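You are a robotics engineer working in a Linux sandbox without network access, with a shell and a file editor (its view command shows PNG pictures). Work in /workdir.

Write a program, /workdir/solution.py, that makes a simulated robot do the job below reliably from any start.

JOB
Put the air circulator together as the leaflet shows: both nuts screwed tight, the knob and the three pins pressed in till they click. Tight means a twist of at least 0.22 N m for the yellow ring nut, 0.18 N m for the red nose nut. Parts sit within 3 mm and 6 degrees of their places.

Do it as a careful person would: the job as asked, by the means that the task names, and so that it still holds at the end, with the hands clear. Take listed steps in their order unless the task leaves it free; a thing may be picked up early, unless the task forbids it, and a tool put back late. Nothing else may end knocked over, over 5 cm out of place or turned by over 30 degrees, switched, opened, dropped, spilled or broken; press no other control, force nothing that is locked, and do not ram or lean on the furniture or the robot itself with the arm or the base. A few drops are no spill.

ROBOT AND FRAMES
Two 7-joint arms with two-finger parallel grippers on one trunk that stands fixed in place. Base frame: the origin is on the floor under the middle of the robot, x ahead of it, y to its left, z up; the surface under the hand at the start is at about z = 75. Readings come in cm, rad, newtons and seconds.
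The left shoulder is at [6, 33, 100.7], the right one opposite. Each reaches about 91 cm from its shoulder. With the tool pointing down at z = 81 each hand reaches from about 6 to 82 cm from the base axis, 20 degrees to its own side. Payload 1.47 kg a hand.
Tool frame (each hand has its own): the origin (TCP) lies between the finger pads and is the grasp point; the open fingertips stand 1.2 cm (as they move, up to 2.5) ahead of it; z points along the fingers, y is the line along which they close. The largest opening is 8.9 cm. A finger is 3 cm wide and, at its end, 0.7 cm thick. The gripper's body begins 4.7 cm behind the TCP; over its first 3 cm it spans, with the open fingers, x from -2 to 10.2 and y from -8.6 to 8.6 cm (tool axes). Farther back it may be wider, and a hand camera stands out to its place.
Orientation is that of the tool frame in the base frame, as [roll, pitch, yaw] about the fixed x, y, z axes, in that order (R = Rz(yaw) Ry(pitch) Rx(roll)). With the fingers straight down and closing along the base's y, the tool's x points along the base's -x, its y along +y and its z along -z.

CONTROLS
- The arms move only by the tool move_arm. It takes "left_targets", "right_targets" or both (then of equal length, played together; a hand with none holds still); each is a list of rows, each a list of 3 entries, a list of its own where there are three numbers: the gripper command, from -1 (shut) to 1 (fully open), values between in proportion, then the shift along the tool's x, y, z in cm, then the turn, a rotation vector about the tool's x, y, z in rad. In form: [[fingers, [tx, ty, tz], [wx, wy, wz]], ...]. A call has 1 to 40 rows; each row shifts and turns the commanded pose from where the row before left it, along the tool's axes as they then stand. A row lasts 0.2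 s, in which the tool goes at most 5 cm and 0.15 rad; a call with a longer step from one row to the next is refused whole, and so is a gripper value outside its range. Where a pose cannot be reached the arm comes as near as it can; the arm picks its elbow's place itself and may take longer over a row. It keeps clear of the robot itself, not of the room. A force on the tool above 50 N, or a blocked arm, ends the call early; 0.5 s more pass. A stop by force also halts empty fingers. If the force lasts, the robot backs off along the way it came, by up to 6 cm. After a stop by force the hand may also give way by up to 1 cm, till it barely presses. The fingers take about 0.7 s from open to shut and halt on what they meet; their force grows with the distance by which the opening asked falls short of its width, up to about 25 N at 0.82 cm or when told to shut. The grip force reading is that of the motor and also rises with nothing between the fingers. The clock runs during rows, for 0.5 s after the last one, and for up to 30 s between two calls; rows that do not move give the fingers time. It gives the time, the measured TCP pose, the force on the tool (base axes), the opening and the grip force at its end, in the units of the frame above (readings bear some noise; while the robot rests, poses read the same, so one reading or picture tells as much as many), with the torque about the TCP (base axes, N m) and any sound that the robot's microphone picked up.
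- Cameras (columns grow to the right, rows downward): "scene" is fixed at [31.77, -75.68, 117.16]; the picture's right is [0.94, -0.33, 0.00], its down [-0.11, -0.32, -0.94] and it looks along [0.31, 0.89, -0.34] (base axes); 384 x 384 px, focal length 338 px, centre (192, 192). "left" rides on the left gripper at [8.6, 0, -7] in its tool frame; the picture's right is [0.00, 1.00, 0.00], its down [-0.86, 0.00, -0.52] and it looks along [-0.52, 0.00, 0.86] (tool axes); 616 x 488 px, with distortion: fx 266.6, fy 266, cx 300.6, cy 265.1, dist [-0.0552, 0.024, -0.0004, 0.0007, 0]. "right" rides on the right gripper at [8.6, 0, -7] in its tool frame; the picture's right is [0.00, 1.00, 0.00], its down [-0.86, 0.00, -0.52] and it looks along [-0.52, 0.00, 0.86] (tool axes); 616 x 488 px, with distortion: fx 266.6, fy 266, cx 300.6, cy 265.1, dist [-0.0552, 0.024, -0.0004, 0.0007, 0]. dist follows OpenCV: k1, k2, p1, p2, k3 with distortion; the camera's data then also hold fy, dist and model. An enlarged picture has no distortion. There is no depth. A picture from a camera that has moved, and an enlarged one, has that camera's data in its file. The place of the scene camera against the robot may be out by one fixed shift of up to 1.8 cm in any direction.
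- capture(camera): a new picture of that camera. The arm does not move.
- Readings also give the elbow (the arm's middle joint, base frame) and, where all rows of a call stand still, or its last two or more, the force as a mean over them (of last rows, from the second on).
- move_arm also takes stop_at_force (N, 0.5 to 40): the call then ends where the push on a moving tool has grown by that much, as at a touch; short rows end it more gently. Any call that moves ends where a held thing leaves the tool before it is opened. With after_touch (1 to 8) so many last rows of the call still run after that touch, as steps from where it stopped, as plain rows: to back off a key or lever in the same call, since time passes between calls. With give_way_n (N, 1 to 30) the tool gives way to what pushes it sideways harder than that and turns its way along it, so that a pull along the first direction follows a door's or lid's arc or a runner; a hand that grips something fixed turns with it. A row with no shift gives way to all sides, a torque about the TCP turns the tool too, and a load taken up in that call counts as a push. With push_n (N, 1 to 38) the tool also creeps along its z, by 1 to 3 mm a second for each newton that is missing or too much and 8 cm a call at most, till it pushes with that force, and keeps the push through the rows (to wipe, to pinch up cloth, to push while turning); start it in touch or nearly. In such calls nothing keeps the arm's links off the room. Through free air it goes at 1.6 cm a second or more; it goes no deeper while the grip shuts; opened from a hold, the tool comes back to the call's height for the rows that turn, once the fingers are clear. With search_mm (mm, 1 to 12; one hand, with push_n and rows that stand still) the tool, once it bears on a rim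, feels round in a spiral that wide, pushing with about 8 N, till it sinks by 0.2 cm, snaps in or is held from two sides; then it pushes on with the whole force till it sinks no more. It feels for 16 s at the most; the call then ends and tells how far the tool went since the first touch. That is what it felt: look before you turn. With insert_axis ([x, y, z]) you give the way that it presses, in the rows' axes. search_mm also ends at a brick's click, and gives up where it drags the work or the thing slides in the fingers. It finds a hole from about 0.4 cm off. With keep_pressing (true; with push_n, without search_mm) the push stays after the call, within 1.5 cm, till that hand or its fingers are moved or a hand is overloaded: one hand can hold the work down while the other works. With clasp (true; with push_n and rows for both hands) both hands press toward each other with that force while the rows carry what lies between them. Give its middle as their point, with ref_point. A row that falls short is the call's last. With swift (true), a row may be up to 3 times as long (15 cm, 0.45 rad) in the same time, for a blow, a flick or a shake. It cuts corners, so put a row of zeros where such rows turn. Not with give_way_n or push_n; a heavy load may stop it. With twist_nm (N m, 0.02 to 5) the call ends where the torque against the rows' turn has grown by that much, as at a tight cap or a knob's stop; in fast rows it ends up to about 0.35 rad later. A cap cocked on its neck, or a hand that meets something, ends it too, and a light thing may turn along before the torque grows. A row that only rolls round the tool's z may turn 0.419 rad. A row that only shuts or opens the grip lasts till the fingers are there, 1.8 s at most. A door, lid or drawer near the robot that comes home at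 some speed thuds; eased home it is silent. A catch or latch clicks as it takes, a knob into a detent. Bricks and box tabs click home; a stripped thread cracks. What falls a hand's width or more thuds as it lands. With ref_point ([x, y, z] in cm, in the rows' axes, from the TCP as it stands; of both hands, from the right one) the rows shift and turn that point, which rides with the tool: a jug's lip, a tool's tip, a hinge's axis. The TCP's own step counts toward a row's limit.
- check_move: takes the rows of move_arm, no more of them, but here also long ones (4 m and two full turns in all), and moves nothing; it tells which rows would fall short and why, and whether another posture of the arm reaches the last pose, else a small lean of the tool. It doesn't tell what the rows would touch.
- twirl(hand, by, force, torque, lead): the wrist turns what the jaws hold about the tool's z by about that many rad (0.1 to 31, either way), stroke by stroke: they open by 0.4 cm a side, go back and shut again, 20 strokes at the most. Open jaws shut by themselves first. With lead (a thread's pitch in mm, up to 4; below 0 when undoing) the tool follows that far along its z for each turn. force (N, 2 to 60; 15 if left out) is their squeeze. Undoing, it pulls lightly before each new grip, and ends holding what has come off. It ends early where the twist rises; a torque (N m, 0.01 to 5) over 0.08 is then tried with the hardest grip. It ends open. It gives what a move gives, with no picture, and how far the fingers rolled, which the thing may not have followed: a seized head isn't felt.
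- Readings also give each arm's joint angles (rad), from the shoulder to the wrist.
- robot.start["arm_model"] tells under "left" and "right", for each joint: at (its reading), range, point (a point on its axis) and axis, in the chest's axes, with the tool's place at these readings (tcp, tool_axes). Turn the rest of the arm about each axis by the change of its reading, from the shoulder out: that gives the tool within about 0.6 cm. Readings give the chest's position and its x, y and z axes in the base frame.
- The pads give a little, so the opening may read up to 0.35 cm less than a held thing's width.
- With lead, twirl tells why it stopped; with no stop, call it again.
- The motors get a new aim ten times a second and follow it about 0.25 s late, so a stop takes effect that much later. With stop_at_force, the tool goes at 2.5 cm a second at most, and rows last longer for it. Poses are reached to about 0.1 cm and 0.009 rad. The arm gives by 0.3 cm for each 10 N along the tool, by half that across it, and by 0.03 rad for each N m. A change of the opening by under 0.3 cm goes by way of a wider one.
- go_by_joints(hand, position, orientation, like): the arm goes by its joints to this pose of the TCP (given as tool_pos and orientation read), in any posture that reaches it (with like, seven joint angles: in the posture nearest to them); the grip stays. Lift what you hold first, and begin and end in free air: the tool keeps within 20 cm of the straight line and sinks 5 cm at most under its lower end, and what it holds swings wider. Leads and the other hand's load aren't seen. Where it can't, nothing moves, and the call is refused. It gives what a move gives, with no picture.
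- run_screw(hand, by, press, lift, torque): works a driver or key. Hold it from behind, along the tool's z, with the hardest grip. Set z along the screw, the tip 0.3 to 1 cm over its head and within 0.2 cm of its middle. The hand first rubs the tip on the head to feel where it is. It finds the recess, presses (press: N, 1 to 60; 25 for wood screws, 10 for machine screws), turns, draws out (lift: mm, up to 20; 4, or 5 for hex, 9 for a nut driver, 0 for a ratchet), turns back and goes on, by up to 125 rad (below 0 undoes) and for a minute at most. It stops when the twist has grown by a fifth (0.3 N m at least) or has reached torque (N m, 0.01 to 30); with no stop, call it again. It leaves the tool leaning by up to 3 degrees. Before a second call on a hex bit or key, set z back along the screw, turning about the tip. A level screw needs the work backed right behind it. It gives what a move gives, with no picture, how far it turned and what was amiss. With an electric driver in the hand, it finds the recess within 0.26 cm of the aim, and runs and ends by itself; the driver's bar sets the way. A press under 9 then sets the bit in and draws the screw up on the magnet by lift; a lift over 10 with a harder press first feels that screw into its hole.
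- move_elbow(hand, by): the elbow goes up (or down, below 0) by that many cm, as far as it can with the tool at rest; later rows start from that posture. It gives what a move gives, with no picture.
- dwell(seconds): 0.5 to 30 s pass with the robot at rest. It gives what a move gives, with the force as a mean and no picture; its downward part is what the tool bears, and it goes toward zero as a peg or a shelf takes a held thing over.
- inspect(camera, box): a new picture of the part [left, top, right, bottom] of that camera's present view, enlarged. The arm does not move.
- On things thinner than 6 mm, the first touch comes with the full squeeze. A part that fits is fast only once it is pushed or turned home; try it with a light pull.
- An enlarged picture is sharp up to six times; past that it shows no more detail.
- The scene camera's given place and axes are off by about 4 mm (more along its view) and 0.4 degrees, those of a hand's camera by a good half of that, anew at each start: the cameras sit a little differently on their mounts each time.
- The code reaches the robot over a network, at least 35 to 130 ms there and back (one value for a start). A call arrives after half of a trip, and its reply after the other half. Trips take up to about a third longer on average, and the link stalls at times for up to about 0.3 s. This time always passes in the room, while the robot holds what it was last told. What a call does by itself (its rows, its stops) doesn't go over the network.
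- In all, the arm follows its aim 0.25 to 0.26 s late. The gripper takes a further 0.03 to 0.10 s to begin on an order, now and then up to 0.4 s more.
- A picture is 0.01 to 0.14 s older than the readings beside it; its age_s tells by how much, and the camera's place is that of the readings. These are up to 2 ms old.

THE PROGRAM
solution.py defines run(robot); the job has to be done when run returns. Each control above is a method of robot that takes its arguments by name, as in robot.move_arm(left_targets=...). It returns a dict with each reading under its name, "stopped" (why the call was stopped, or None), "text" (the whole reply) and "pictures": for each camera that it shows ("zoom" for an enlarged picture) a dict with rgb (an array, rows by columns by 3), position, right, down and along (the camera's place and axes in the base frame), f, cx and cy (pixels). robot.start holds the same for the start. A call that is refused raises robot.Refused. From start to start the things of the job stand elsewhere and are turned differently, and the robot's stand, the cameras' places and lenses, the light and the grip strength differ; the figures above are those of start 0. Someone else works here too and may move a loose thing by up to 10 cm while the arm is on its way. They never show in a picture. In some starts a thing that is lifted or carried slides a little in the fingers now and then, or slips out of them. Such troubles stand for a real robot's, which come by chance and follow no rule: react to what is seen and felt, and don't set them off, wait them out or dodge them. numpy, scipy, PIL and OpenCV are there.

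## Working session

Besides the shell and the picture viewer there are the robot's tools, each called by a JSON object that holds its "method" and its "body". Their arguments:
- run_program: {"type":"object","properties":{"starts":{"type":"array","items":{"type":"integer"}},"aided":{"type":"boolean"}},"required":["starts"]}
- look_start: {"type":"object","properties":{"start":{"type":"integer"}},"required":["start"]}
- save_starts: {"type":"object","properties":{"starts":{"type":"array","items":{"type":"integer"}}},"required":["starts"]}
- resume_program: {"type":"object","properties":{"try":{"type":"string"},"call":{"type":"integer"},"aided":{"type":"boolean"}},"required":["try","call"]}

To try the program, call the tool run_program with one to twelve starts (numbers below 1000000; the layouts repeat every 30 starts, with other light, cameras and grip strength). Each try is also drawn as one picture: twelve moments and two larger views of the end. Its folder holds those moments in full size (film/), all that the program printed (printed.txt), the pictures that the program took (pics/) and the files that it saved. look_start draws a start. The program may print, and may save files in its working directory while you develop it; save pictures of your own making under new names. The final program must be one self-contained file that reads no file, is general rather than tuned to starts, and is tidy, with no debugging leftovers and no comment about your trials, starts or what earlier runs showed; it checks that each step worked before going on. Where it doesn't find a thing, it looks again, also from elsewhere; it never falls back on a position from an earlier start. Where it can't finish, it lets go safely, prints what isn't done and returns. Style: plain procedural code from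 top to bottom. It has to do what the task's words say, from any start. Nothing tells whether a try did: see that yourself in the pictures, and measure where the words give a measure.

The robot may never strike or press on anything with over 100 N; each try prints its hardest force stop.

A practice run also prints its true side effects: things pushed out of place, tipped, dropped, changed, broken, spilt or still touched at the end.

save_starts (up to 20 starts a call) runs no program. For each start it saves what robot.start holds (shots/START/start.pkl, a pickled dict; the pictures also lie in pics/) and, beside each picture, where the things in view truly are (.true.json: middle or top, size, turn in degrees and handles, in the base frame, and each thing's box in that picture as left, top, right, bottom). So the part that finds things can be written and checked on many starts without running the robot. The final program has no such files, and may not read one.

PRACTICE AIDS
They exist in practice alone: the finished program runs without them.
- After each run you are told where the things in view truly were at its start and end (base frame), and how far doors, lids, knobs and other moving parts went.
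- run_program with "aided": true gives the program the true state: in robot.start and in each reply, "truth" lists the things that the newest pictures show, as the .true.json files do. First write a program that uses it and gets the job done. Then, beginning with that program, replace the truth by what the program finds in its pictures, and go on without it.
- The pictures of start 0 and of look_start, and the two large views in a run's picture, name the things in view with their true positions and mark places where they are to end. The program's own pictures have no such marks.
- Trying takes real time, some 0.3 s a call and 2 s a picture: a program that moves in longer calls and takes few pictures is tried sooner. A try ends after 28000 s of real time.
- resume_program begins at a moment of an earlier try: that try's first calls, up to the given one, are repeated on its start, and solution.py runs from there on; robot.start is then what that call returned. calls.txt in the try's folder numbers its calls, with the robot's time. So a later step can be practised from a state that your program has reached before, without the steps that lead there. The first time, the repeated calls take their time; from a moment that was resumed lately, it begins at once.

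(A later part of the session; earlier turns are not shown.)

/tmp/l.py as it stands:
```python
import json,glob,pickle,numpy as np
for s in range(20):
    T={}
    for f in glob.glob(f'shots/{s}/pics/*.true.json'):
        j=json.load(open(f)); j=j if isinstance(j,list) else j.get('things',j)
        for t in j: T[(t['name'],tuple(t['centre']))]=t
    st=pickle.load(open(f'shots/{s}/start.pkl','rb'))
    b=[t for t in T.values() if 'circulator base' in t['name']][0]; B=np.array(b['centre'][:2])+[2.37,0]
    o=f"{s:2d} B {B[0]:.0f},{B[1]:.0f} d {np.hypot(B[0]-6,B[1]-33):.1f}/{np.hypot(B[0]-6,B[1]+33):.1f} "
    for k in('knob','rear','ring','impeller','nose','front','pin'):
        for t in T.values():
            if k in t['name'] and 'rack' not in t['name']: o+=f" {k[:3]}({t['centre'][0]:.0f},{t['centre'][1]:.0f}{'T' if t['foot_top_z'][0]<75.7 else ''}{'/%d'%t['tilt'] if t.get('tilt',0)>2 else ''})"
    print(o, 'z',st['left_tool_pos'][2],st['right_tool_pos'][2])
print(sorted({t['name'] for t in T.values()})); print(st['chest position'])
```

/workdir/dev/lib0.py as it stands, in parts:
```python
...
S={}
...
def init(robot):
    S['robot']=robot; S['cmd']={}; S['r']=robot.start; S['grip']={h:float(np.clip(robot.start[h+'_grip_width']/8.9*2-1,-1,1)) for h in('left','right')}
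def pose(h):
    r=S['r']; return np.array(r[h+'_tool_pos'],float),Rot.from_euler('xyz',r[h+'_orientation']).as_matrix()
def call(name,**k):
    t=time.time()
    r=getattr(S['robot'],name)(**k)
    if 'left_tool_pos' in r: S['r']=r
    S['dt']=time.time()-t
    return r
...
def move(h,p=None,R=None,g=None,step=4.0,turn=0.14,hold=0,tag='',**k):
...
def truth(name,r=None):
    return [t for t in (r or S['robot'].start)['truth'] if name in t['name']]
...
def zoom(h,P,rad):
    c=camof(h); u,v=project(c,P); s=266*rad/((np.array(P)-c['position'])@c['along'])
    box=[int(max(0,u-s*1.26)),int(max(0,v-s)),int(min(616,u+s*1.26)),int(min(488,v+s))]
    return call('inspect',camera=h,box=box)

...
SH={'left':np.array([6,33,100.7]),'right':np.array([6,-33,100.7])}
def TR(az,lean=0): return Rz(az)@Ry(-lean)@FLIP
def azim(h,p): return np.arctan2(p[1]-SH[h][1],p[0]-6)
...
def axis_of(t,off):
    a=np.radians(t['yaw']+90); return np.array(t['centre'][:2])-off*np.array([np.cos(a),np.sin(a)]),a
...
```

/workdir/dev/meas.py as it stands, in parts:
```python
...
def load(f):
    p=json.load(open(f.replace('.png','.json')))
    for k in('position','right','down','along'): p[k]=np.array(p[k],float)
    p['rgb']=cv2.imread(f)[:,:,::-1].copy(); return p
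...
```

View /tmp/a.png

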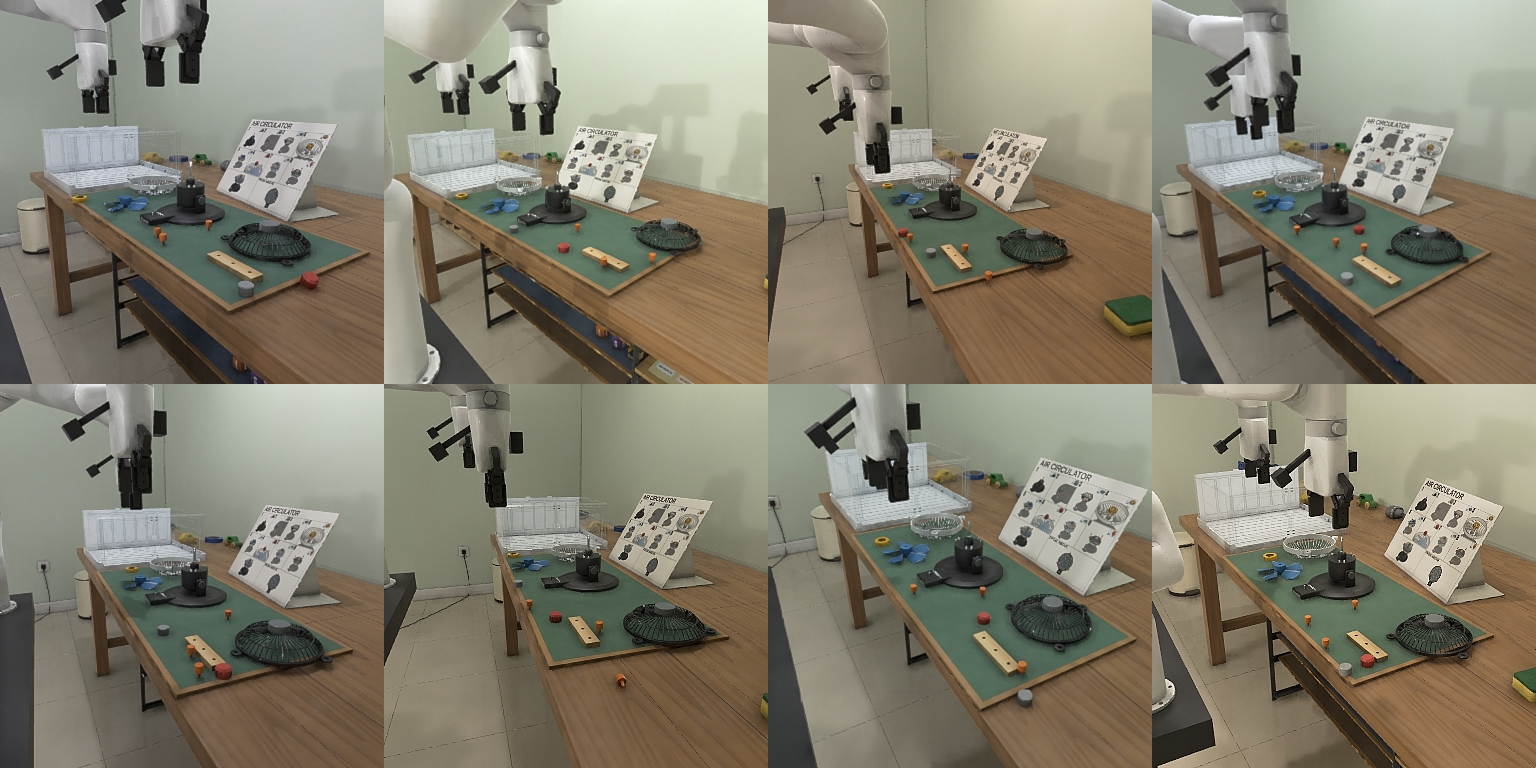

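```bash
cd /workdir; sed -i "s/t\['foot_top_z'\]\[0\]<75.7/t.get('foot_top_z',[76])[0]<75.7/" /tmp/l.py; python3 /tmp/l.py | tail -16; python3 - <<'E'
import json
j=json.load(open('/workdir/shots/12/pics/000_scene.true.json'))
for t in (j if isinstance(j,list) else j['things']): print(str(t)[:250])
E
```

```text
 6 B 67,1 d 68.9/69.8  kno(49,7) rea(72,31) rin(55,33) imp(52,20) nos(47,-11) fro(79,-37) fro(70,49) pin(59,-44T/23) pin(49,-18) pin(52,-42) z 102.97 109.36
 7 B 66,7 d 65.9/72.4  kno(46,-26) rea(72,37) rin(55,38) imp(55,26) nos(64,-8) fro(72,-27) pin(49,1) pin(53,-12) pin(57,-18) z 103.16 109.93
 8 B 72,11 d 69.5/79.3  kno(65,-28) rea(78,41) rin(57,48) imp(61,30) nos(53,15) fro(84,-23) pin(54,-6) pin(54,3) pin(65,-2) z 106.38 108.55
 9 B 62,16 d 58.3/74.0  kno(44,-5) rea(67,46) rin(52,54) imp(51,35) nos(48,-26) fro(63,-21) pin(44,-25) pin(46,-18) pin(62,-4) z 104.08 108.94
10 B 62,-0 d 64.9/64.4  kno(45,-38) rea(68,33) rin(47,38) imp(47,19) nos(40,-38) fro(64,-38) pin(44,-17) pin(45,-29) pin(40,-13) z 110.79 105.75
11 B 72,6 d 71.3/76.6  kno(55,-25) rea(78,36) rin(59,45) imp(58,26) nos(51,-10) fro(76,-22) pin(51,-36) pin(54,-41T) pin(63,-39T) z 111.99 104.25
12 B 72,11 d 69.5/79.3  kno(50,14) rea(78,41) rin(54,52) imp(58,36) nos(55,-14) fro(77,-24) pin(50,-6) pin(62,-23) pin(60,-41T/90) z 112.01 104.83
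13 B 67,4 d 66.9/71.2  kno(50,-18) rea(72,34) rin(46,42) imp(55,24) nos(46,-31) fro(75,-34) pin(50,-10) pin(50,-37) pin(46,-9) z 102.54 104.54
14 B 66,11 d 63.9/74.4  kno(52,-35T) rea(71,41) rin(51,42) imp(55,30) nos(57,-12) fro(72,-19) pin(54,-30) pin(48,7) pin(62,-3) z 104.41 111.01
15 B 67,6 d 66.7/72.4  kno(47,-3) rea(72,36) rin(46,44) imp(52,30) nos(48,-14) fro(75,-31) pin(49,4) pin(46,-25) pin(50,-28) z 106.06 107.83
16 B 66,-8 d 73.1/65.3  kno(44,-48) rea(72,22) rin(57,24) imp(55,11) nos(50,-48) fro(70,-47) pin(45,-38) pin(47,-25) pin(62,-24) z 108.94 109.14
17 B 67,11 d 64.8/75.2  kno(51,-4) rea(72,41) rin(47,49) imp(56,30) nos(50,-18) fro(73,-15) pin(46,12) pin(46,-5) pin(53,-33) z 111.88 106.69
18 B 67,1 d 68.9/69.8  kno(48,-18) rea(72,31) rin(68,16) imp(53,38) nos(49,9) fro(72,-29) pin(51,-24) pin(46,-40) pin(59,-26) z 102.61 112.23
19 B 62,1 d 64.5/65.5  kno(44,-36) rea(68,31) rin(41,41) imp(51,20) nos(42,-9) fro(75,-32) fro(65,49) pin(48,-22) pin(45,-25) pin(54,-26) z 105.45 110.45
['air circulator base', 'base tier front snap bead', 'base tier left door', 'black front guard', 'blue impeller', 'green work board', 'grey speed knob', 'orange push pin', 'red nose nut', 'white rear guard', 'yellow ring nut']
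[0.01, 0.0, 100.7]
{'name': 'air circulator base', 'centre': [69.6, 11.0, 83.6], 'size': [20.0, 24.8, 15.5], 'yaw': -90.0, 'tilt': 0, 'foot_top_z': [75.9, 91.4], 'box': [157, 150, 235, 209]}
{'name': 'white rear guard', 'centre': [77.5, 41.0, 78.2], 'size': [19.8, 20.1, 4.6], 'yaw': -90.0, 'tilt': 0, 'foot_top_z': [75.9, 80.5], 'box': [167, 160, 216, 178]}
{'name': 'blue impeller', 'centre': [57.5, 35.6, 77.4], 'size': [14.9, 14.4, 3.0], 'yaw': -91.0, 'tilt': 0, 'foot_top_z': [75.9, 78.9], 'box': [126, 174, 165, 187]}
{'name': 'black front guard', 'centre': [77.3, -24.3, 78.6], 'size': [19.8, 20.1, 5.5], 'yaw': -2.0, 'tilt': 0, 'foot_top_z': [75.9, 81.4], 'box': [239, 218, 332, 262]}
{'name': 'grey speed knob', 'centre': [50.1, 13.9, 76.8], 'size': [2.7, 2.7, 1.8], 'yaw': 68.0, 'tilt': 0, 'foot_top_z': [75.9, 77.6], 'box': [130, 196, 139, 204]}
{'name': 'yellow ring nut', 'centre': [53.6, 52.2, 76.6], 'size': [4.6, 4.6, 1.4], 'yaw': -10.0, 'tilt': 0, 'foot_top_z': [75.9, 77.3], 'box': [124, 169, 135, 174]}
{'name': 'red nose nut', 'centre': [55.0, -14.2, 76.9], 'size': [2.9, 2.9, 2.0], 'yaw': 12.0, 'tilt': 0, 'foot_top_z': [75.9, 77.8], 'box': [165, 227, 178, 239]}
{'name': 'orange push pin', 'centre': [50.2, -6.0, 77.2], 'size': [1.6, 1.6, 2.7], 'yaw': -92.0, 'tilt': 0, 'foot_top_z': [75.9, 78.5], 'box': [142, 215, 149, 226]}
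{'name': 'orange push pin', 'centre': [62.5, -23.4, 77.2], 'size': [1.6, 1.6, 2.7], 'yaw': 44.0, 'tilt': 0, 'foot_top_z': [75.9, 78.5], 'box': [212, 237, 219, 250]}
{'name': 'orange push pin', 'centre': [59.7, -41.1, 75.8], 'size': [1.6, 1.6, 2.7], 'yaw': 172.0, 'tilt': 90, 'foot_top_z': [74.7, 76.9], 'box': [231, 290, 242, 303]}
```

```bash
cd /workdir; cat > dev/t2.py <<'E'
LOG=[]
def keep(tag,h,r,key):
    p=dict(r['pictures'][key]); p['tag']=tag; p['hand']=h; p['tool']=pose(h); p['truth']=r.get('truth'); p['w']=S['r'][h+'_grip_width']; LOG.append(p)
def brief(h,tag=''):
    r=S['r']
    if r['stopped'] or 'reach' in r['text']: print(tag,h,r[h+'_tool_pos'],r['stopped'],'reach' in r['text'])
def reach(h,p,R):
    d=p-24.7*R[:,2]-SH[h]; a=d@R[:,2]; b=np.linalg.norm(d-a*R[:,2]); return np.hypot(a,b-7.6)
def look(h,P,az,lean,dist,tag,rad,full=False):
    P=np.array(P,float)
    for dl in np.arange(0,0.8,0.1):
        R=TR(az,lean+dl); p=P-dist*R[:,2]+1.0*R[:,0]
        if reach(h,p,R)<64: break
    q,_=pose(h)
    if np.linalg.norm((q-p)[:2])>8:
        move(h,[q[0],q[1],max(q[2],96)]); move(h,[p[0],p[1],max(p[2],96)],R)
    move(h,p,R,hold=2)
    if full: keep(tag,h,call('capture',camera=h),h)
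    keep(tag,h,zoom(h,P,rad),'zoom')
def run(robot):
    init(robot)
    T=[t for t in robot.start['truth']]
    for h,s in(('left',1),('right',-1)):
        p=np.array([40,40*s,106.]); R=TR(0,0.5); az=azim(h,p)
        call('go_by_joints',hand=h,position=p.tolist(),orientation=Rot.from_matrix(R).as_euler('xyz').tolist(),like=[-s*az,0.2,0,1.7,0,1.3,0])
    b=truth('circulator base')[0]; B,_=axis_of(b,-2.35)
    for h,s in(('left',1),('right',-1)):
        for x,y,z,az,lean in((42,32,104,0,32),(58,34,103,-65,30),(60,12,102,-100,8),(46,8,102,-5,45),(48,2,102,55,25)):
            move(h,[x,y*s,z],TR(np.radians(az*s),np.radians(lean)),hold=2)
            keep('survey',h,call('capture',camera=h),h)
        keep('fingers',h,call('inspect',camera=h,box=[170,260,430,466]),'zoom')
        for t in T:
            if not any(k in t['name'] for k in('speed knob','guard','nut','impeller','push pin')): continue
            c=np.array(t['centre'])
            if (c[1]>B[1]+4)!=(s>0): continue
            big=max(t['size'][:2])>10
            az=azim(h,c)
            if np.linalg.norm(c[:2]-B)<24 and not big: az=np.arctan2(*(c[:2]-B)[::-1])+np.pi/2; az=(az+np.pi/2)%np.pi-np.pi/2
            look(h,c,az,0.0,16 if big else 10,t['name'],13 if big else 4,full=big)
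            look(h,c,az+0.9*(1 if az<0 else -1),0.5,16 if big else 12,t['name'],11 if big else 3)
        az=azim(h,B)
        look(h,[B[0]-11,B[1],78],az,0.2,20,'tongue',5,full=True)
        look(h,[*B,86],az,0.5,14,'motor',6)
        look(h,[*B,86],az+0.6*s,0.1,12,'motor',6,full=True)
        move(h,[40,40*s,106],TR(0,0.5))
    pickle.dump((LOG,T),open('log.pkl','wb'))
    print(len(LOG),S['r']['t'])
E
cat dev/lib0.py dev/t2.py > solution.py
```

```text
(no output)
```

{"method": "run_program", "body": {"starts": [1,6,9,12], "aided": true}}

```text
start 1: the program ran to its end; ended at 124 s after 105 calls; force stops 0; side effects: none; picture: runs/017_start1/film.png
truly, at the start (base frame, cm): air circulator base middle [64.6, 6.0, 83.6], turned -90.0 degrees; white rear guard middle [72.5, 36.0, 78.2], turned -90.0 degrees; blue impeller middle [55.8, 25.0, 77.4], turned -90.0 degrees; black front guard middle [69.2, -23.2, 78.6], turned -86.0 degrees; grey speed knob middle [49.6, -35.7, 76.8], turned 95.0 degrees; yellow ring nut middle [45.4, 39.2, 76.6], turned -124.0 degrees; red nose nut middle [61.6, -39.3, 76.4], turned 169.0 degrees; orange push pin middle [63.0, -7.9, 77.2], turned -137.0 degrees; orange push pin middle [50.0, -5.0, 77.2], turned 79.0 degrees; orange push pin middle [49.0, -9.3, 77.2], turned -54.0 degrees; green work board middle [64.0, 6.0, 76.0], turned -90.0 degrees
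truly, at the end (base frame, cm): air circulator base middle [64.6, 6.0, 83.6], turned -90.0 degrees; white rear guard middle [72.5, 36.0, 78.2], turned -90.0 degrees; blue impeller middle [55.8, 25.0, 77.4], turned -90.0 degrees; black front guard middle [69.2, -23.2, 78.6], turned -86.0 degrees; grey speed knob middle [49.6, -35.7, 76.8], turned 95.0 degrees; yellow ring nut middle [45.4, 39.2, 76.6], turned -124.0 degrees; red nose nut middle [61.6, -39.3, 76.4], turned 169.0 degrees; orange push pin middle [63.0, -7.9, 77.2], turned -137.0 degrees; orange push pin middle [50.0, -5.0, 77.2], turned 79.0 degrees; orange push pin middle [49.0, -9.3, 77.2], turned -54.0 degrees; base tier left door middle [59.4, 53.1, 87.1], turned to 0.0 degrees (shut 0.0, open 150.0); base tier left side panel middle [47.0, 73.3, 87.2], turned to 90.0 degrees (shut 0.0, open 90.0); base tier door frame middle [70.3, 53.1, 84.6], turned to 90.0 degrees (shut 0.0, open 90.0)
truly, parts that move: base tier left door turns from 0 (shut) to 150 (open) degrees: 0 at the start, 0 to 0 on the way, 0 at the end; base tier left side panel turns from 0 (shut) to 90 (open) degrees: 90 at the start, 90 to 90 on the way, 90 at the end; base tier door frame turns from 0 (shut) to 90 (open) degrees: 90 at the start, 90 to 90 on the way, 90 at the end; base tier front snap bead slides from 0 (shut) to 4 (open) mm: 0 at the start, 0 to 0 on the way, 0 at the end; base tier right door turns from 0 (shut) to 150 (open) degrees: 0 at the start, 0 to 0 on the way, 0 at the end
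43 123.7

start 6: the program ran to its end; ended at 133 s after 107 calls; force stops 0; side effects: none; picture: runs/017_start6/film.png
truly, at the start (base frame, cm): air circulator base middle [64.6, 1.0, 83.6], turned -90.0 degrees; white rear guard middle [72.5, 31.0, 78.2], turned -90.0 degrees; blue impeller middle [52.0, 20.1, 77.4], turned 89.0 degrees; black front guard middle [78.6, -36.9, 78.6], turned -117.0 degrees; grey speed knob middle [48.7, 7.0, 76.8], turned 16.0 degrees; yellow ring nut middle [54.6, 33.4, 76.6], turned -177.0 degrees; red nose nut middle [47.1, -10.6, 76.9], turned -106.0 degrees; orange push pin middle [58.9, -43.5, 76.3], turned -141.0 degrees; orange push pin middle [49.4, -17.7, 77.2], turned -43.0 degrees; orange push pin middle [52.0, -41.7, 77.2], turned 171.0 degrees; base tier left door middle [58.6, 48.7, 87.1], turned to 0.0 degrees (shut 0.0, open 150.0); green work board middle [64.0, 1.0, 76.0], turned -90.0 degrees; base tier front snap bead middle [69.5, 48.9, 96.7], slid to 0.0 (shut 0.0, open 0.4); base tier door frame middle [69.5, 48.7, 84.6], turned to 90.0 degrees (shut 0.0, open 90.0)
truly, at the end (base frame, cm): air circulator base middle [64.6, 1.0, 83.6], turned -90.0 degrees; white rear guard middle [72.5, 31.0, 78.2], turned -90.0 degrees; blue impeller middle [52.0, 20.1, 77.4], turned 89.0 degrees; black front guard middle [78.6, -36.9, 78.6], turned -117.0 degrees; grey speed knob middle [48.7, 7.0, 76.8], turned 16.0 degrees; yellow ring nut middle [54.6, 33.4, 76.6], turned -177.0 degrees; red nose nut middle [47.1, -10.6, 76.9], turned -106.0 degrees; orange push pin middle [58.9, -43.5, 76.3], turned -141.0 degrees; orange push pin middle [49.4, -17.7, 77.2], turned -43.0 degrees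; orange push pin middle [52.0, -41.7, 77.2], turned 171.0 degrees; base tier left door middle [58.6, 48.7, 87.1], turned to 0.0 degrees (shut 0.0, open 150.0); base tier left side panel middle [46.0, 68.8, 87.2], turned to 90.0 degrees (shut 0.0, open 90.0); base tier door frame middle [69.5, 48.7, 84.6], turned to 90.0 degrees (shut 0.0, open 90.0)
truly, parts that move: base tier left door turns from 0 (shut) to 150 (open) degrees: 0 at the start, 0 to 0 on the way, 0 at the end; base tier front snap bead slides from 0 (shut) to 4 (open) mm: 0 at the start, 0 to 0 on the way, 0 at the end; base tier door frame turns from 0 (shut) to 90 (open) degrees: 90 at the start, 90 to 90 on the way, 90 at the end; base tier left side panel turns from 0 (shut) to 90 (open) degrees: 90 at the start, 90 to 90 on the way, 90 at the end; base tier right door turns from 0 (shut) to 150 (open) degrees: 0 at the start, 0 to 0 on the way, 0 at the end
43 132.8

start 9: the program ran to its end; ended at 124 s after 103 calls; force stops 0; side effects: base front was changed; picture: runs/017_start9/film.png
truly, at the start (base frame, cm): air circulator base middle [59.3, 15.7, 83.6], turned -90.0 degrees; white rear guard middle [67.4, 45.7, 78.2], turned -90.0 degrees; blue impeller middle [50.7, 34.8, 77.4], turned -90.0 degrees; black front guard middle [63.3, -21.2, 78.6], turned 88.0 degrees; grey speed knob middle [44.3, -5.3, 76.8], turned 99.0 degrees; yellow ring nut middle [52.2, 54.1, 76.6], turned 61.0 degrees; red nose nut middle [48.3, -26.2, 76.9], turned 123.0 degrees; orange push pin middle [44.0, -25.1, 77.2], turned -72.0 degrees; orange push pin middle [45.5, -18.2, 77.2], turned 83.0 degrees; orange push pin middle [61.9, -4.4, 77.2], turned 64.0 degrees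; green work board middle [58.7, 15.7, 76.0], turned -90.0 degrees
truly, at the end (base frame, cm): air circulator base middle [59.3, 15.7, 83.6], turned -90.0 degrees; white rear guard middle [67.4, 45.7, 78.2], turned -90.0 degrees; blue impeller middle [50.7, 34.8, 77.4], turned -90.0 degrees; black front guard middle [63.3, -21.2, 78.6], turned 88.0 degrees; grey speed knob middle [44.3, -5.3, 76.8], turned 99.0 degrees; yellow ring nut middle [52.2, 54.1, 76.6], turned 61.0 degrees; red nose nut middle [48.3, -26.2, 76.9], turned 123.0 degrees; orange push pin middle [44.0, -25.1, 77.2], turned -72.0 degrees; orange push pin middle [45.5, -18.2, 77.2], turned 83.0 degrees; orange push pin middle [61.9, -4.4, 77.2], turned 64.0 degrees; green work board middle [58.7, 15.7, 76.0], turned -90.0 degrees; sponge middle [71.0, -52.0, 76.6]
truly, parts that move: base tier left door turns from 0 (shut) to 150 (open) degrees: 0 at the start, 0 to 0 on the way, -0 at the end; base tier door frame turns from 0 (shut) to 90 (open) degrees: 90 at the start, -0 to 90 on the way, -0 at the end; base tier right door turns from 0 (shut) to 150 (open) degrees: 0 at the start, 0 to 0 on the way, -0 at the end; base tier left side panel turns from 0 (shut) to 90 (open) degrees: 90 at the start, 90 to 90 on the way, 90 at the end
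43 123.9

start 12: the program ran to its end; ended at 139 s after 105 calls; force stops 0; side effects: base front was changed; picture: runs/017_start12/film.png
truly, at the start (base frame, cm): air circulator base middle [69.6, 11.0, 83.6], turned -90.0 degrees; white rear guard middle [77.5, 41.0, 78.2], turned -90.0 degrees; blue impeller middle [57.5, 35.6, 77.4], turned -91.0 degrees; black front guard middle [77.3, -24.3, 78.6], turned -2.0 degrees; grey speed knob middle [50.1, 13.9, 76.8], turned 68.0 degrees; yellow ring nut middle [53.6, 52.2, 76.6], turned -10.0 degrees; red nose nut middle [55.0, -14.2, 76.9], turned 12.0 degrees; orange push pin middle [50.2, -6.0, 77.2], turned -92.0 degrees; orange push pin middle [62.5, -23.4, 77.2], turned 44.0 degrees; orange push pin middle [59.7, -41.1, 75.8], turned 172.0 degrees
truly, at the end (base frame, cm): air circulator base middle [69.6, 11.0, 83.6], turned -90.0 degrees; white rear guard middle [77.5, 41.0, 78.2], turned -90.0 degrees; blue impeller middle [57.5, 35.6, 77.4], turned -91.0 degrees; black front guard middle [77.3, -24.3, 78.6], turned -2.0 degrees; grey speed knob middle [50.1, 13.9, 76.8], turned 68.0 degrees; yellow ring nut middle [53.6, 52.2, 76.6], turned -10.0 degrees; red nose nut middle [55.0, -14.2, 76.9], turned 12.0 degrees; orange push pin middle [50.2, -6.0, 77.2], turned -92.0 degrees; orange push pin middle [62.5, -23.4, 77.2], turned 44.0 degrees; orange push pin middle [59.7, -41.1, 75.8], turned 172.0 degrees
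truly, parts that move: base tier left door turns from 0 (shut) to 150 (open) degrees: 0 at the start, 0 to 0 on the way, -0 at the end; base tier front snap bead slides from 0 (shut) to 4 (open) mm: 0 at the start, 0 to 0 on the way, 0 at the end; base tier door frame turns from 0 (shut) to 90 (open) degrees: 90 at the start, -0 to 90 on the way, -0 at the end; base tier left side panel turns from 0 (shut) to 90 (open) degrees: 90 at the start, 90 to 90 on the way, 90 at the end; base tier right door turns from 0 (shut) to 150 (open) degrees: 0 at the start, 0 to 0 on the way, -0 at the end
43 138.7
```

View /workdir/runs/017_start12/film.png

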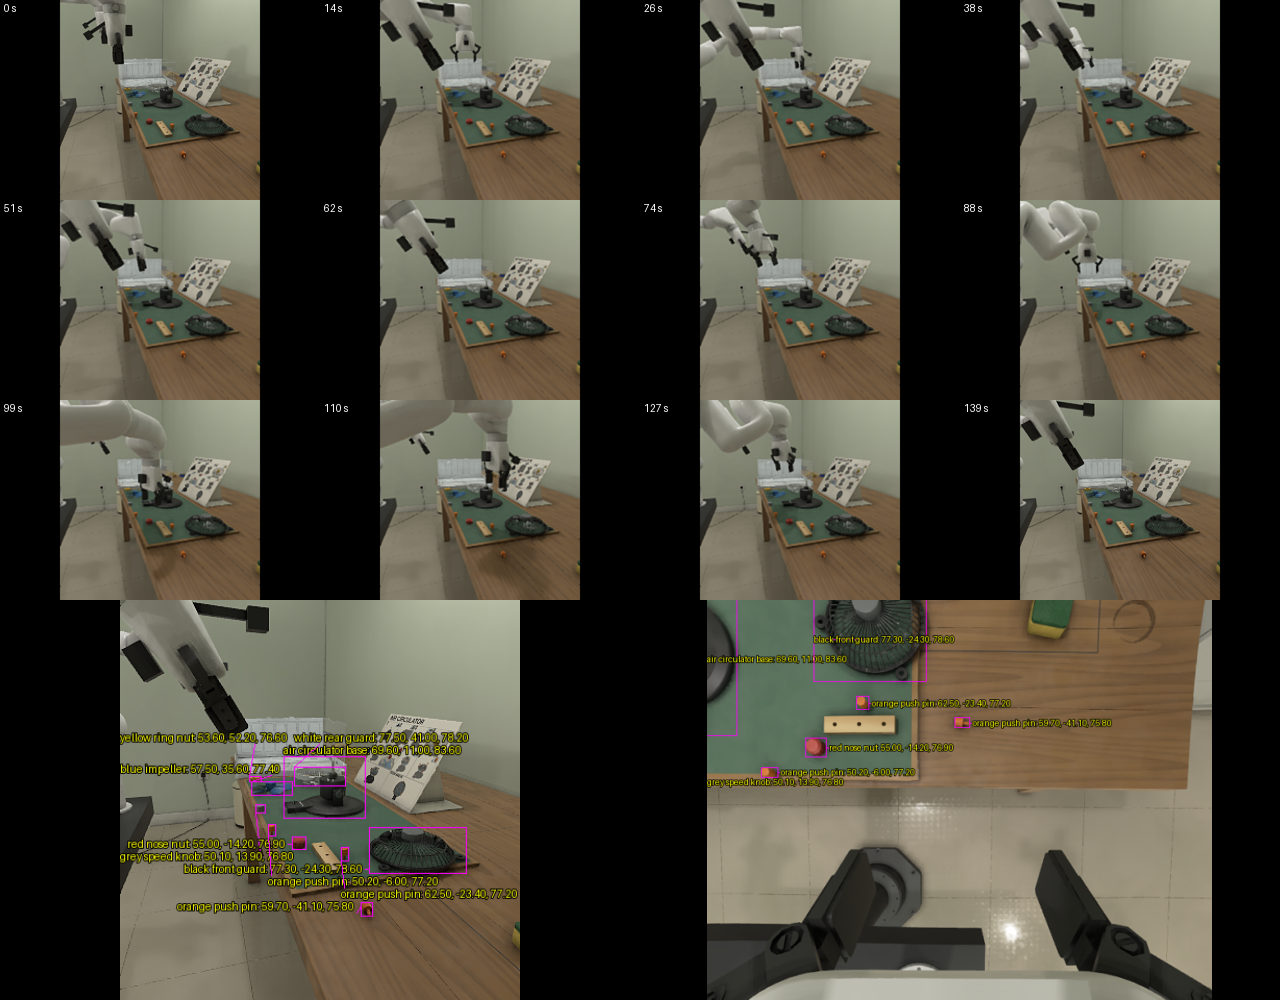

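```bash
cd /workdir; cat > dev/show.py <<'E'
import pickle,sys,numpy as np,cv2
def show(ims,out,cols=5,sc=0.62):
    ims=[cv2.resize(i,None,fx=sc,fy=sc,interpolation=cv2.INTER_AREA) for i in ims]
    h=max(i.shape[0] for i in ims); w=max(i.shape[1] for i in ims)
    W=np.zeros((h*((len(ims)+cols-1)//cols),w*cols,3),np.uint8)
    for k,i in enumerate(ims): W[k//cols*h:k//cols*h+i.shape[0],k%cols*w:k%cols*w+i.shape[1]]=i if i.ndim==3 else i[...,None]
    cv2.imwrite(out,W[:,:,::-1])
E
python3 - <<'E'
import sys; sys.path.insert(0,'/workdir/dev')
from show import *
L,T=pickle.load(open('/workdir/runs/017_start12/log.pkl','rb'))
for i,p in enumerate(L[:18]): print(i,p['tag'],p['hand'],p['tool'][0],np.round(p['tool'][1][:,0],2),p['rgb'].shape,p['f'],p['cx'],p['cy'])
print({k:v for k,v in L[6].items() if k not in('rgb','truth')})
show([p['rgb'] for p in L[:20]],'/tmp/a.png')
E
```

```text
0 survey left [ 42.    31.97 104.03] [ 0.85 -0.    0.53] (488, 616, 3) 266.6 300.6 265.1
1 survey left [ 58.07  33.94 103.06] [ 0.36 -0.78  0.51] (488, 616, 3) 266.6 300.6 265.1
2 survey left [ 59.98  11.95 102.17] [-0.17 -0.97  0.14] (488, 616, 3) 266.6 300.6 265.1
3 survey left [ 45.99   8.05 102.1 ] [ 0.7  -0.06  0.71] (488, 616, 3) 266.6 300.6 265.1
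4 survey left [ 47.98   2.   102.07] [0.52 0.74 0.42] (488, 616, 3) 266.6 300.6 265.1
5 fingers left [ 47.98   2.   102.07] [0.52 0.74 0.42] (488, 616, 3) 610.1 310.0 11.7
6 white rear guard left [77.06 40.77 94.41] [0.99 0.11 0.11] (488, 616, 3) 266.6 300.6 265.1
7 white rear guard left [77.06 40.77 94.41] [0.99 0.11 0.11] (488, 616, 3) 454.7 313.1 310.3
8 white rear guard left [72.85 45.71 92.89] [ 0.61 -0.62  0.48] (488, 616, 3) 538.7 308.6 320.3
9 blue impeller left [58.52 35.56 93.43] [1.   0.05 0.  ] (488, 616, 3) 266.6 300.6 265.1
10 blue impeller left [58.52 35.56 93.43] [1.   0.05 0.  ] (488, 616, 3) 449.7 311.4 312.3
11 blue impeller left [53.15 40.68 91.97] [ 0.57 -0.66  0.48] (488, 616, 3) 534.2 307.7 321.8
12 yellow ring nut left [54.58 52.51 86.67] [0.93 0.37 0.  ] (488, 616, 3) 1183.2 315.4 277.9
13 yellow ring nut left [49.58 54.56 87.7 ] [ 0.76 -0.44  0.48] (488, 616, 3) 1724.3 305.6 358.2
14 tongue left [58.1  11.83 97.91] [ 0.93 -0.32  0.2 ] (488, 616, 3) 266.6 300.6 265.1
15 tongue left [58.1  11.83 97.91] [ 0.93 -0.32  0.2 ] (488, 616, 3) 1351.2 313.8 518.8
16 motor left [66.44 12.71 98.96] [ 0.83 -0.28  0.48] (488, 616, 3) 929.7 315.8 347.1
17 motor left [71.81 10.79 98.18] [0.96 0.27 0.1 ] (488, 616, 3) 266.6 300.6 265.1
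{'position': array([ 84.71,  41.6 , 102.29]), 'right': array([ 0.1086, -0.9941,  0.0029]), 'down': array([-0.9005, -0.0971,  0.424 ]), 'along': array([-0.4211, -0.0487, -0.9057]), 'f': 266.6, 'cx': 300.6, 'cy': 265.1, 'fy': 266.0, 'dist': array([-0.0552,  0.024 , -0.0004,  0.0007,  0.    ]), 'model': 'radial', 'age_s': 0.094, 'tag': 'white rear guard', 'hand': 'left', 'tool': (array([77.06, 40.77, 94.41]), array([[ 0.98859363,  0.10762251,  0.10535671],
       [ 0.10718517, -0.99419057,  0.00982099],
       [ 0.10580161,  0.00158371, -0.994386  ]])), 'w': 8.9}
```

View /tmp/a.png

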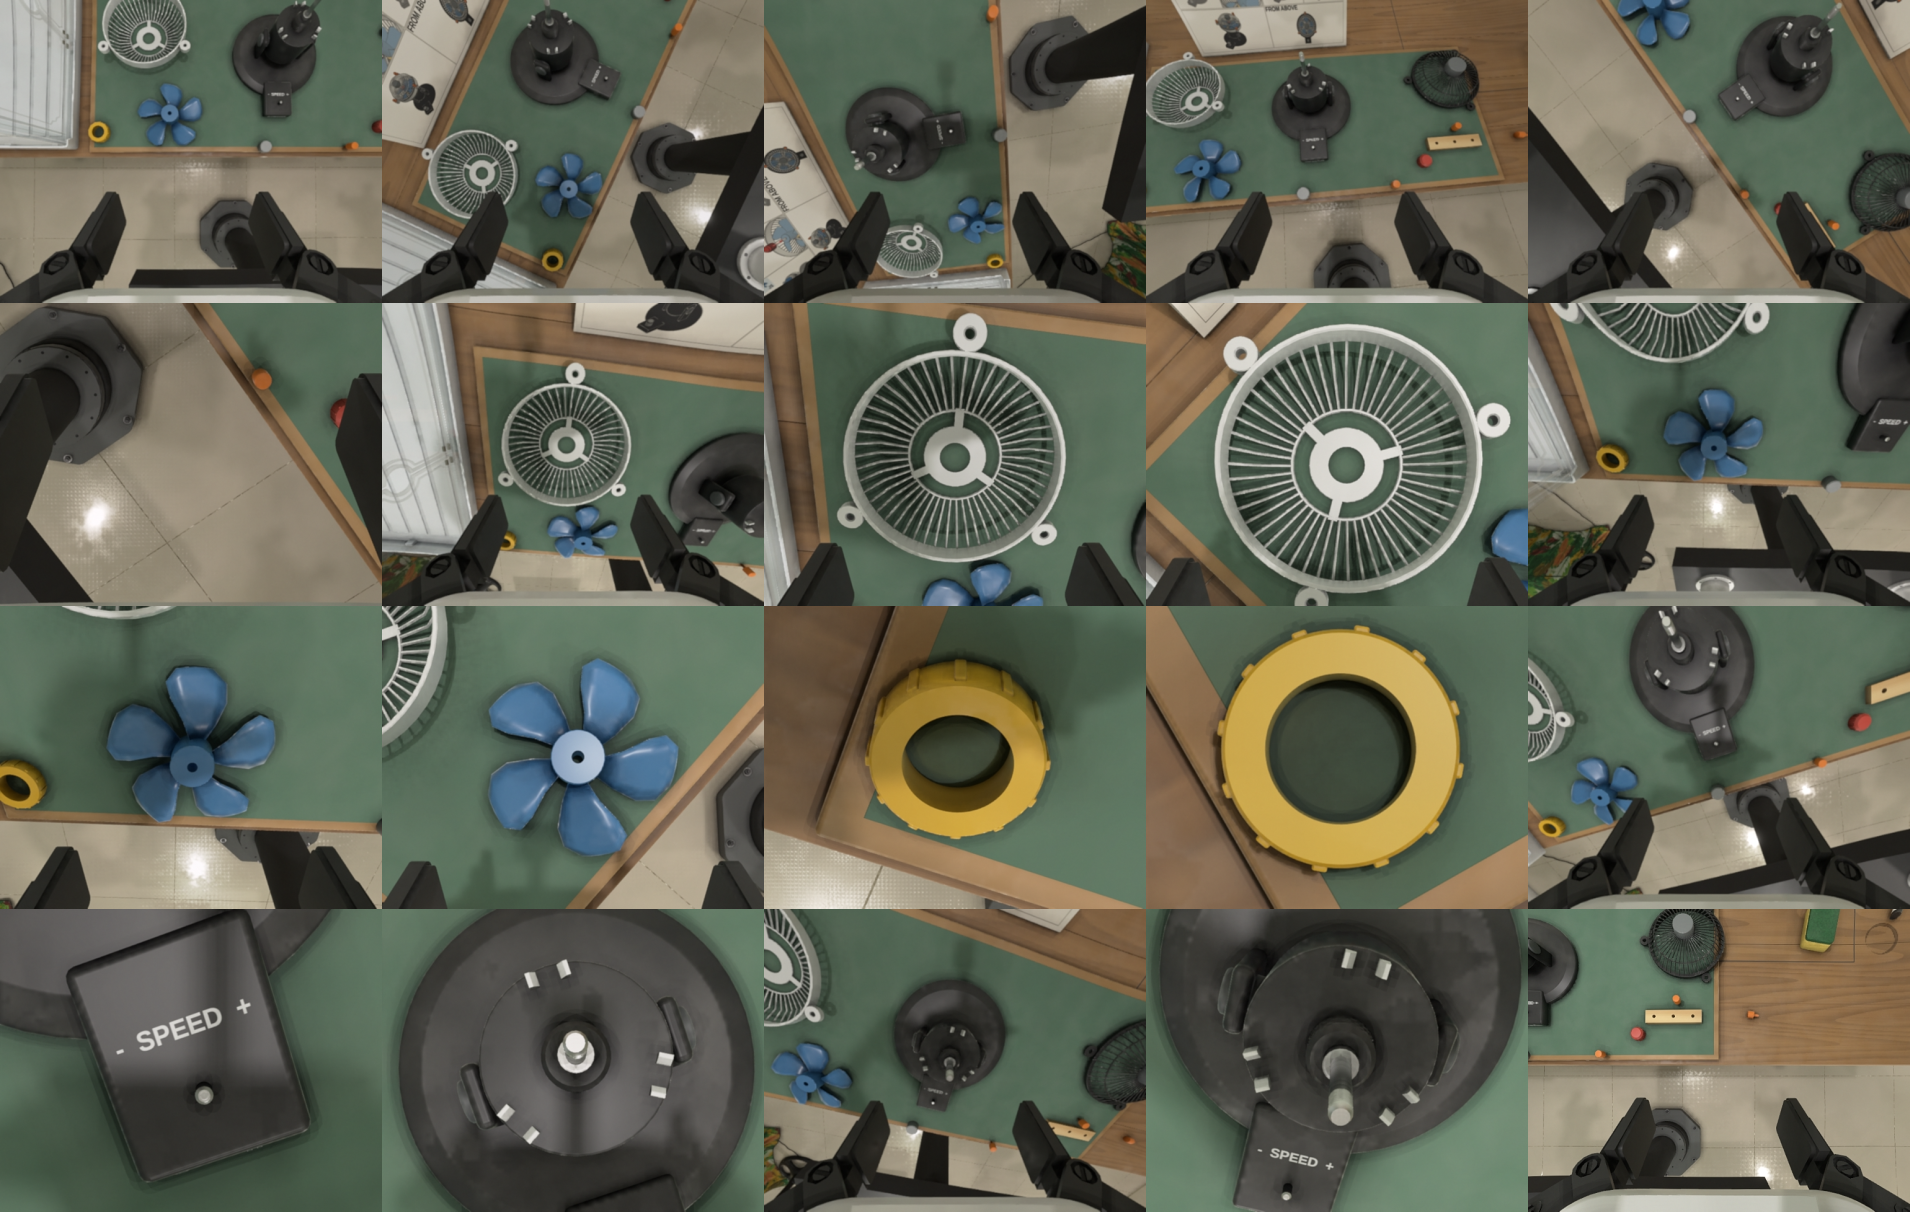

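```bash
cd /workdir; python3 - <<'E'
import sys; sys.path.insert(0,'/workdir/dev')
from show import *
ims=[]
for s in (1,6,9,12):
    L,T=pickle.load(open(f'/workdir/runs/017_start{s}/log.pkl','rb'))
    ims+=[p['rgb'] for p in L if any(k in p['tag'] for k in('knob','nose','pin'))]
show(ims,'/tmp/a.png',8,0.39)
ims=[]
for s in (1,6,9):
    L,T=pickle.load(open(f'/workdir/runs/017_start{s}/log.pkl','rb'))
    ims+=[p['rgb'] for p in L if any(k in p['tag'] for k in('front',))][1:3]+[p['rgb'] for p in L if p['tag']=='survey'][3::5]
show(ims,'/tmp/b.png',4,0.75)
E
```

```text
(no output)
```

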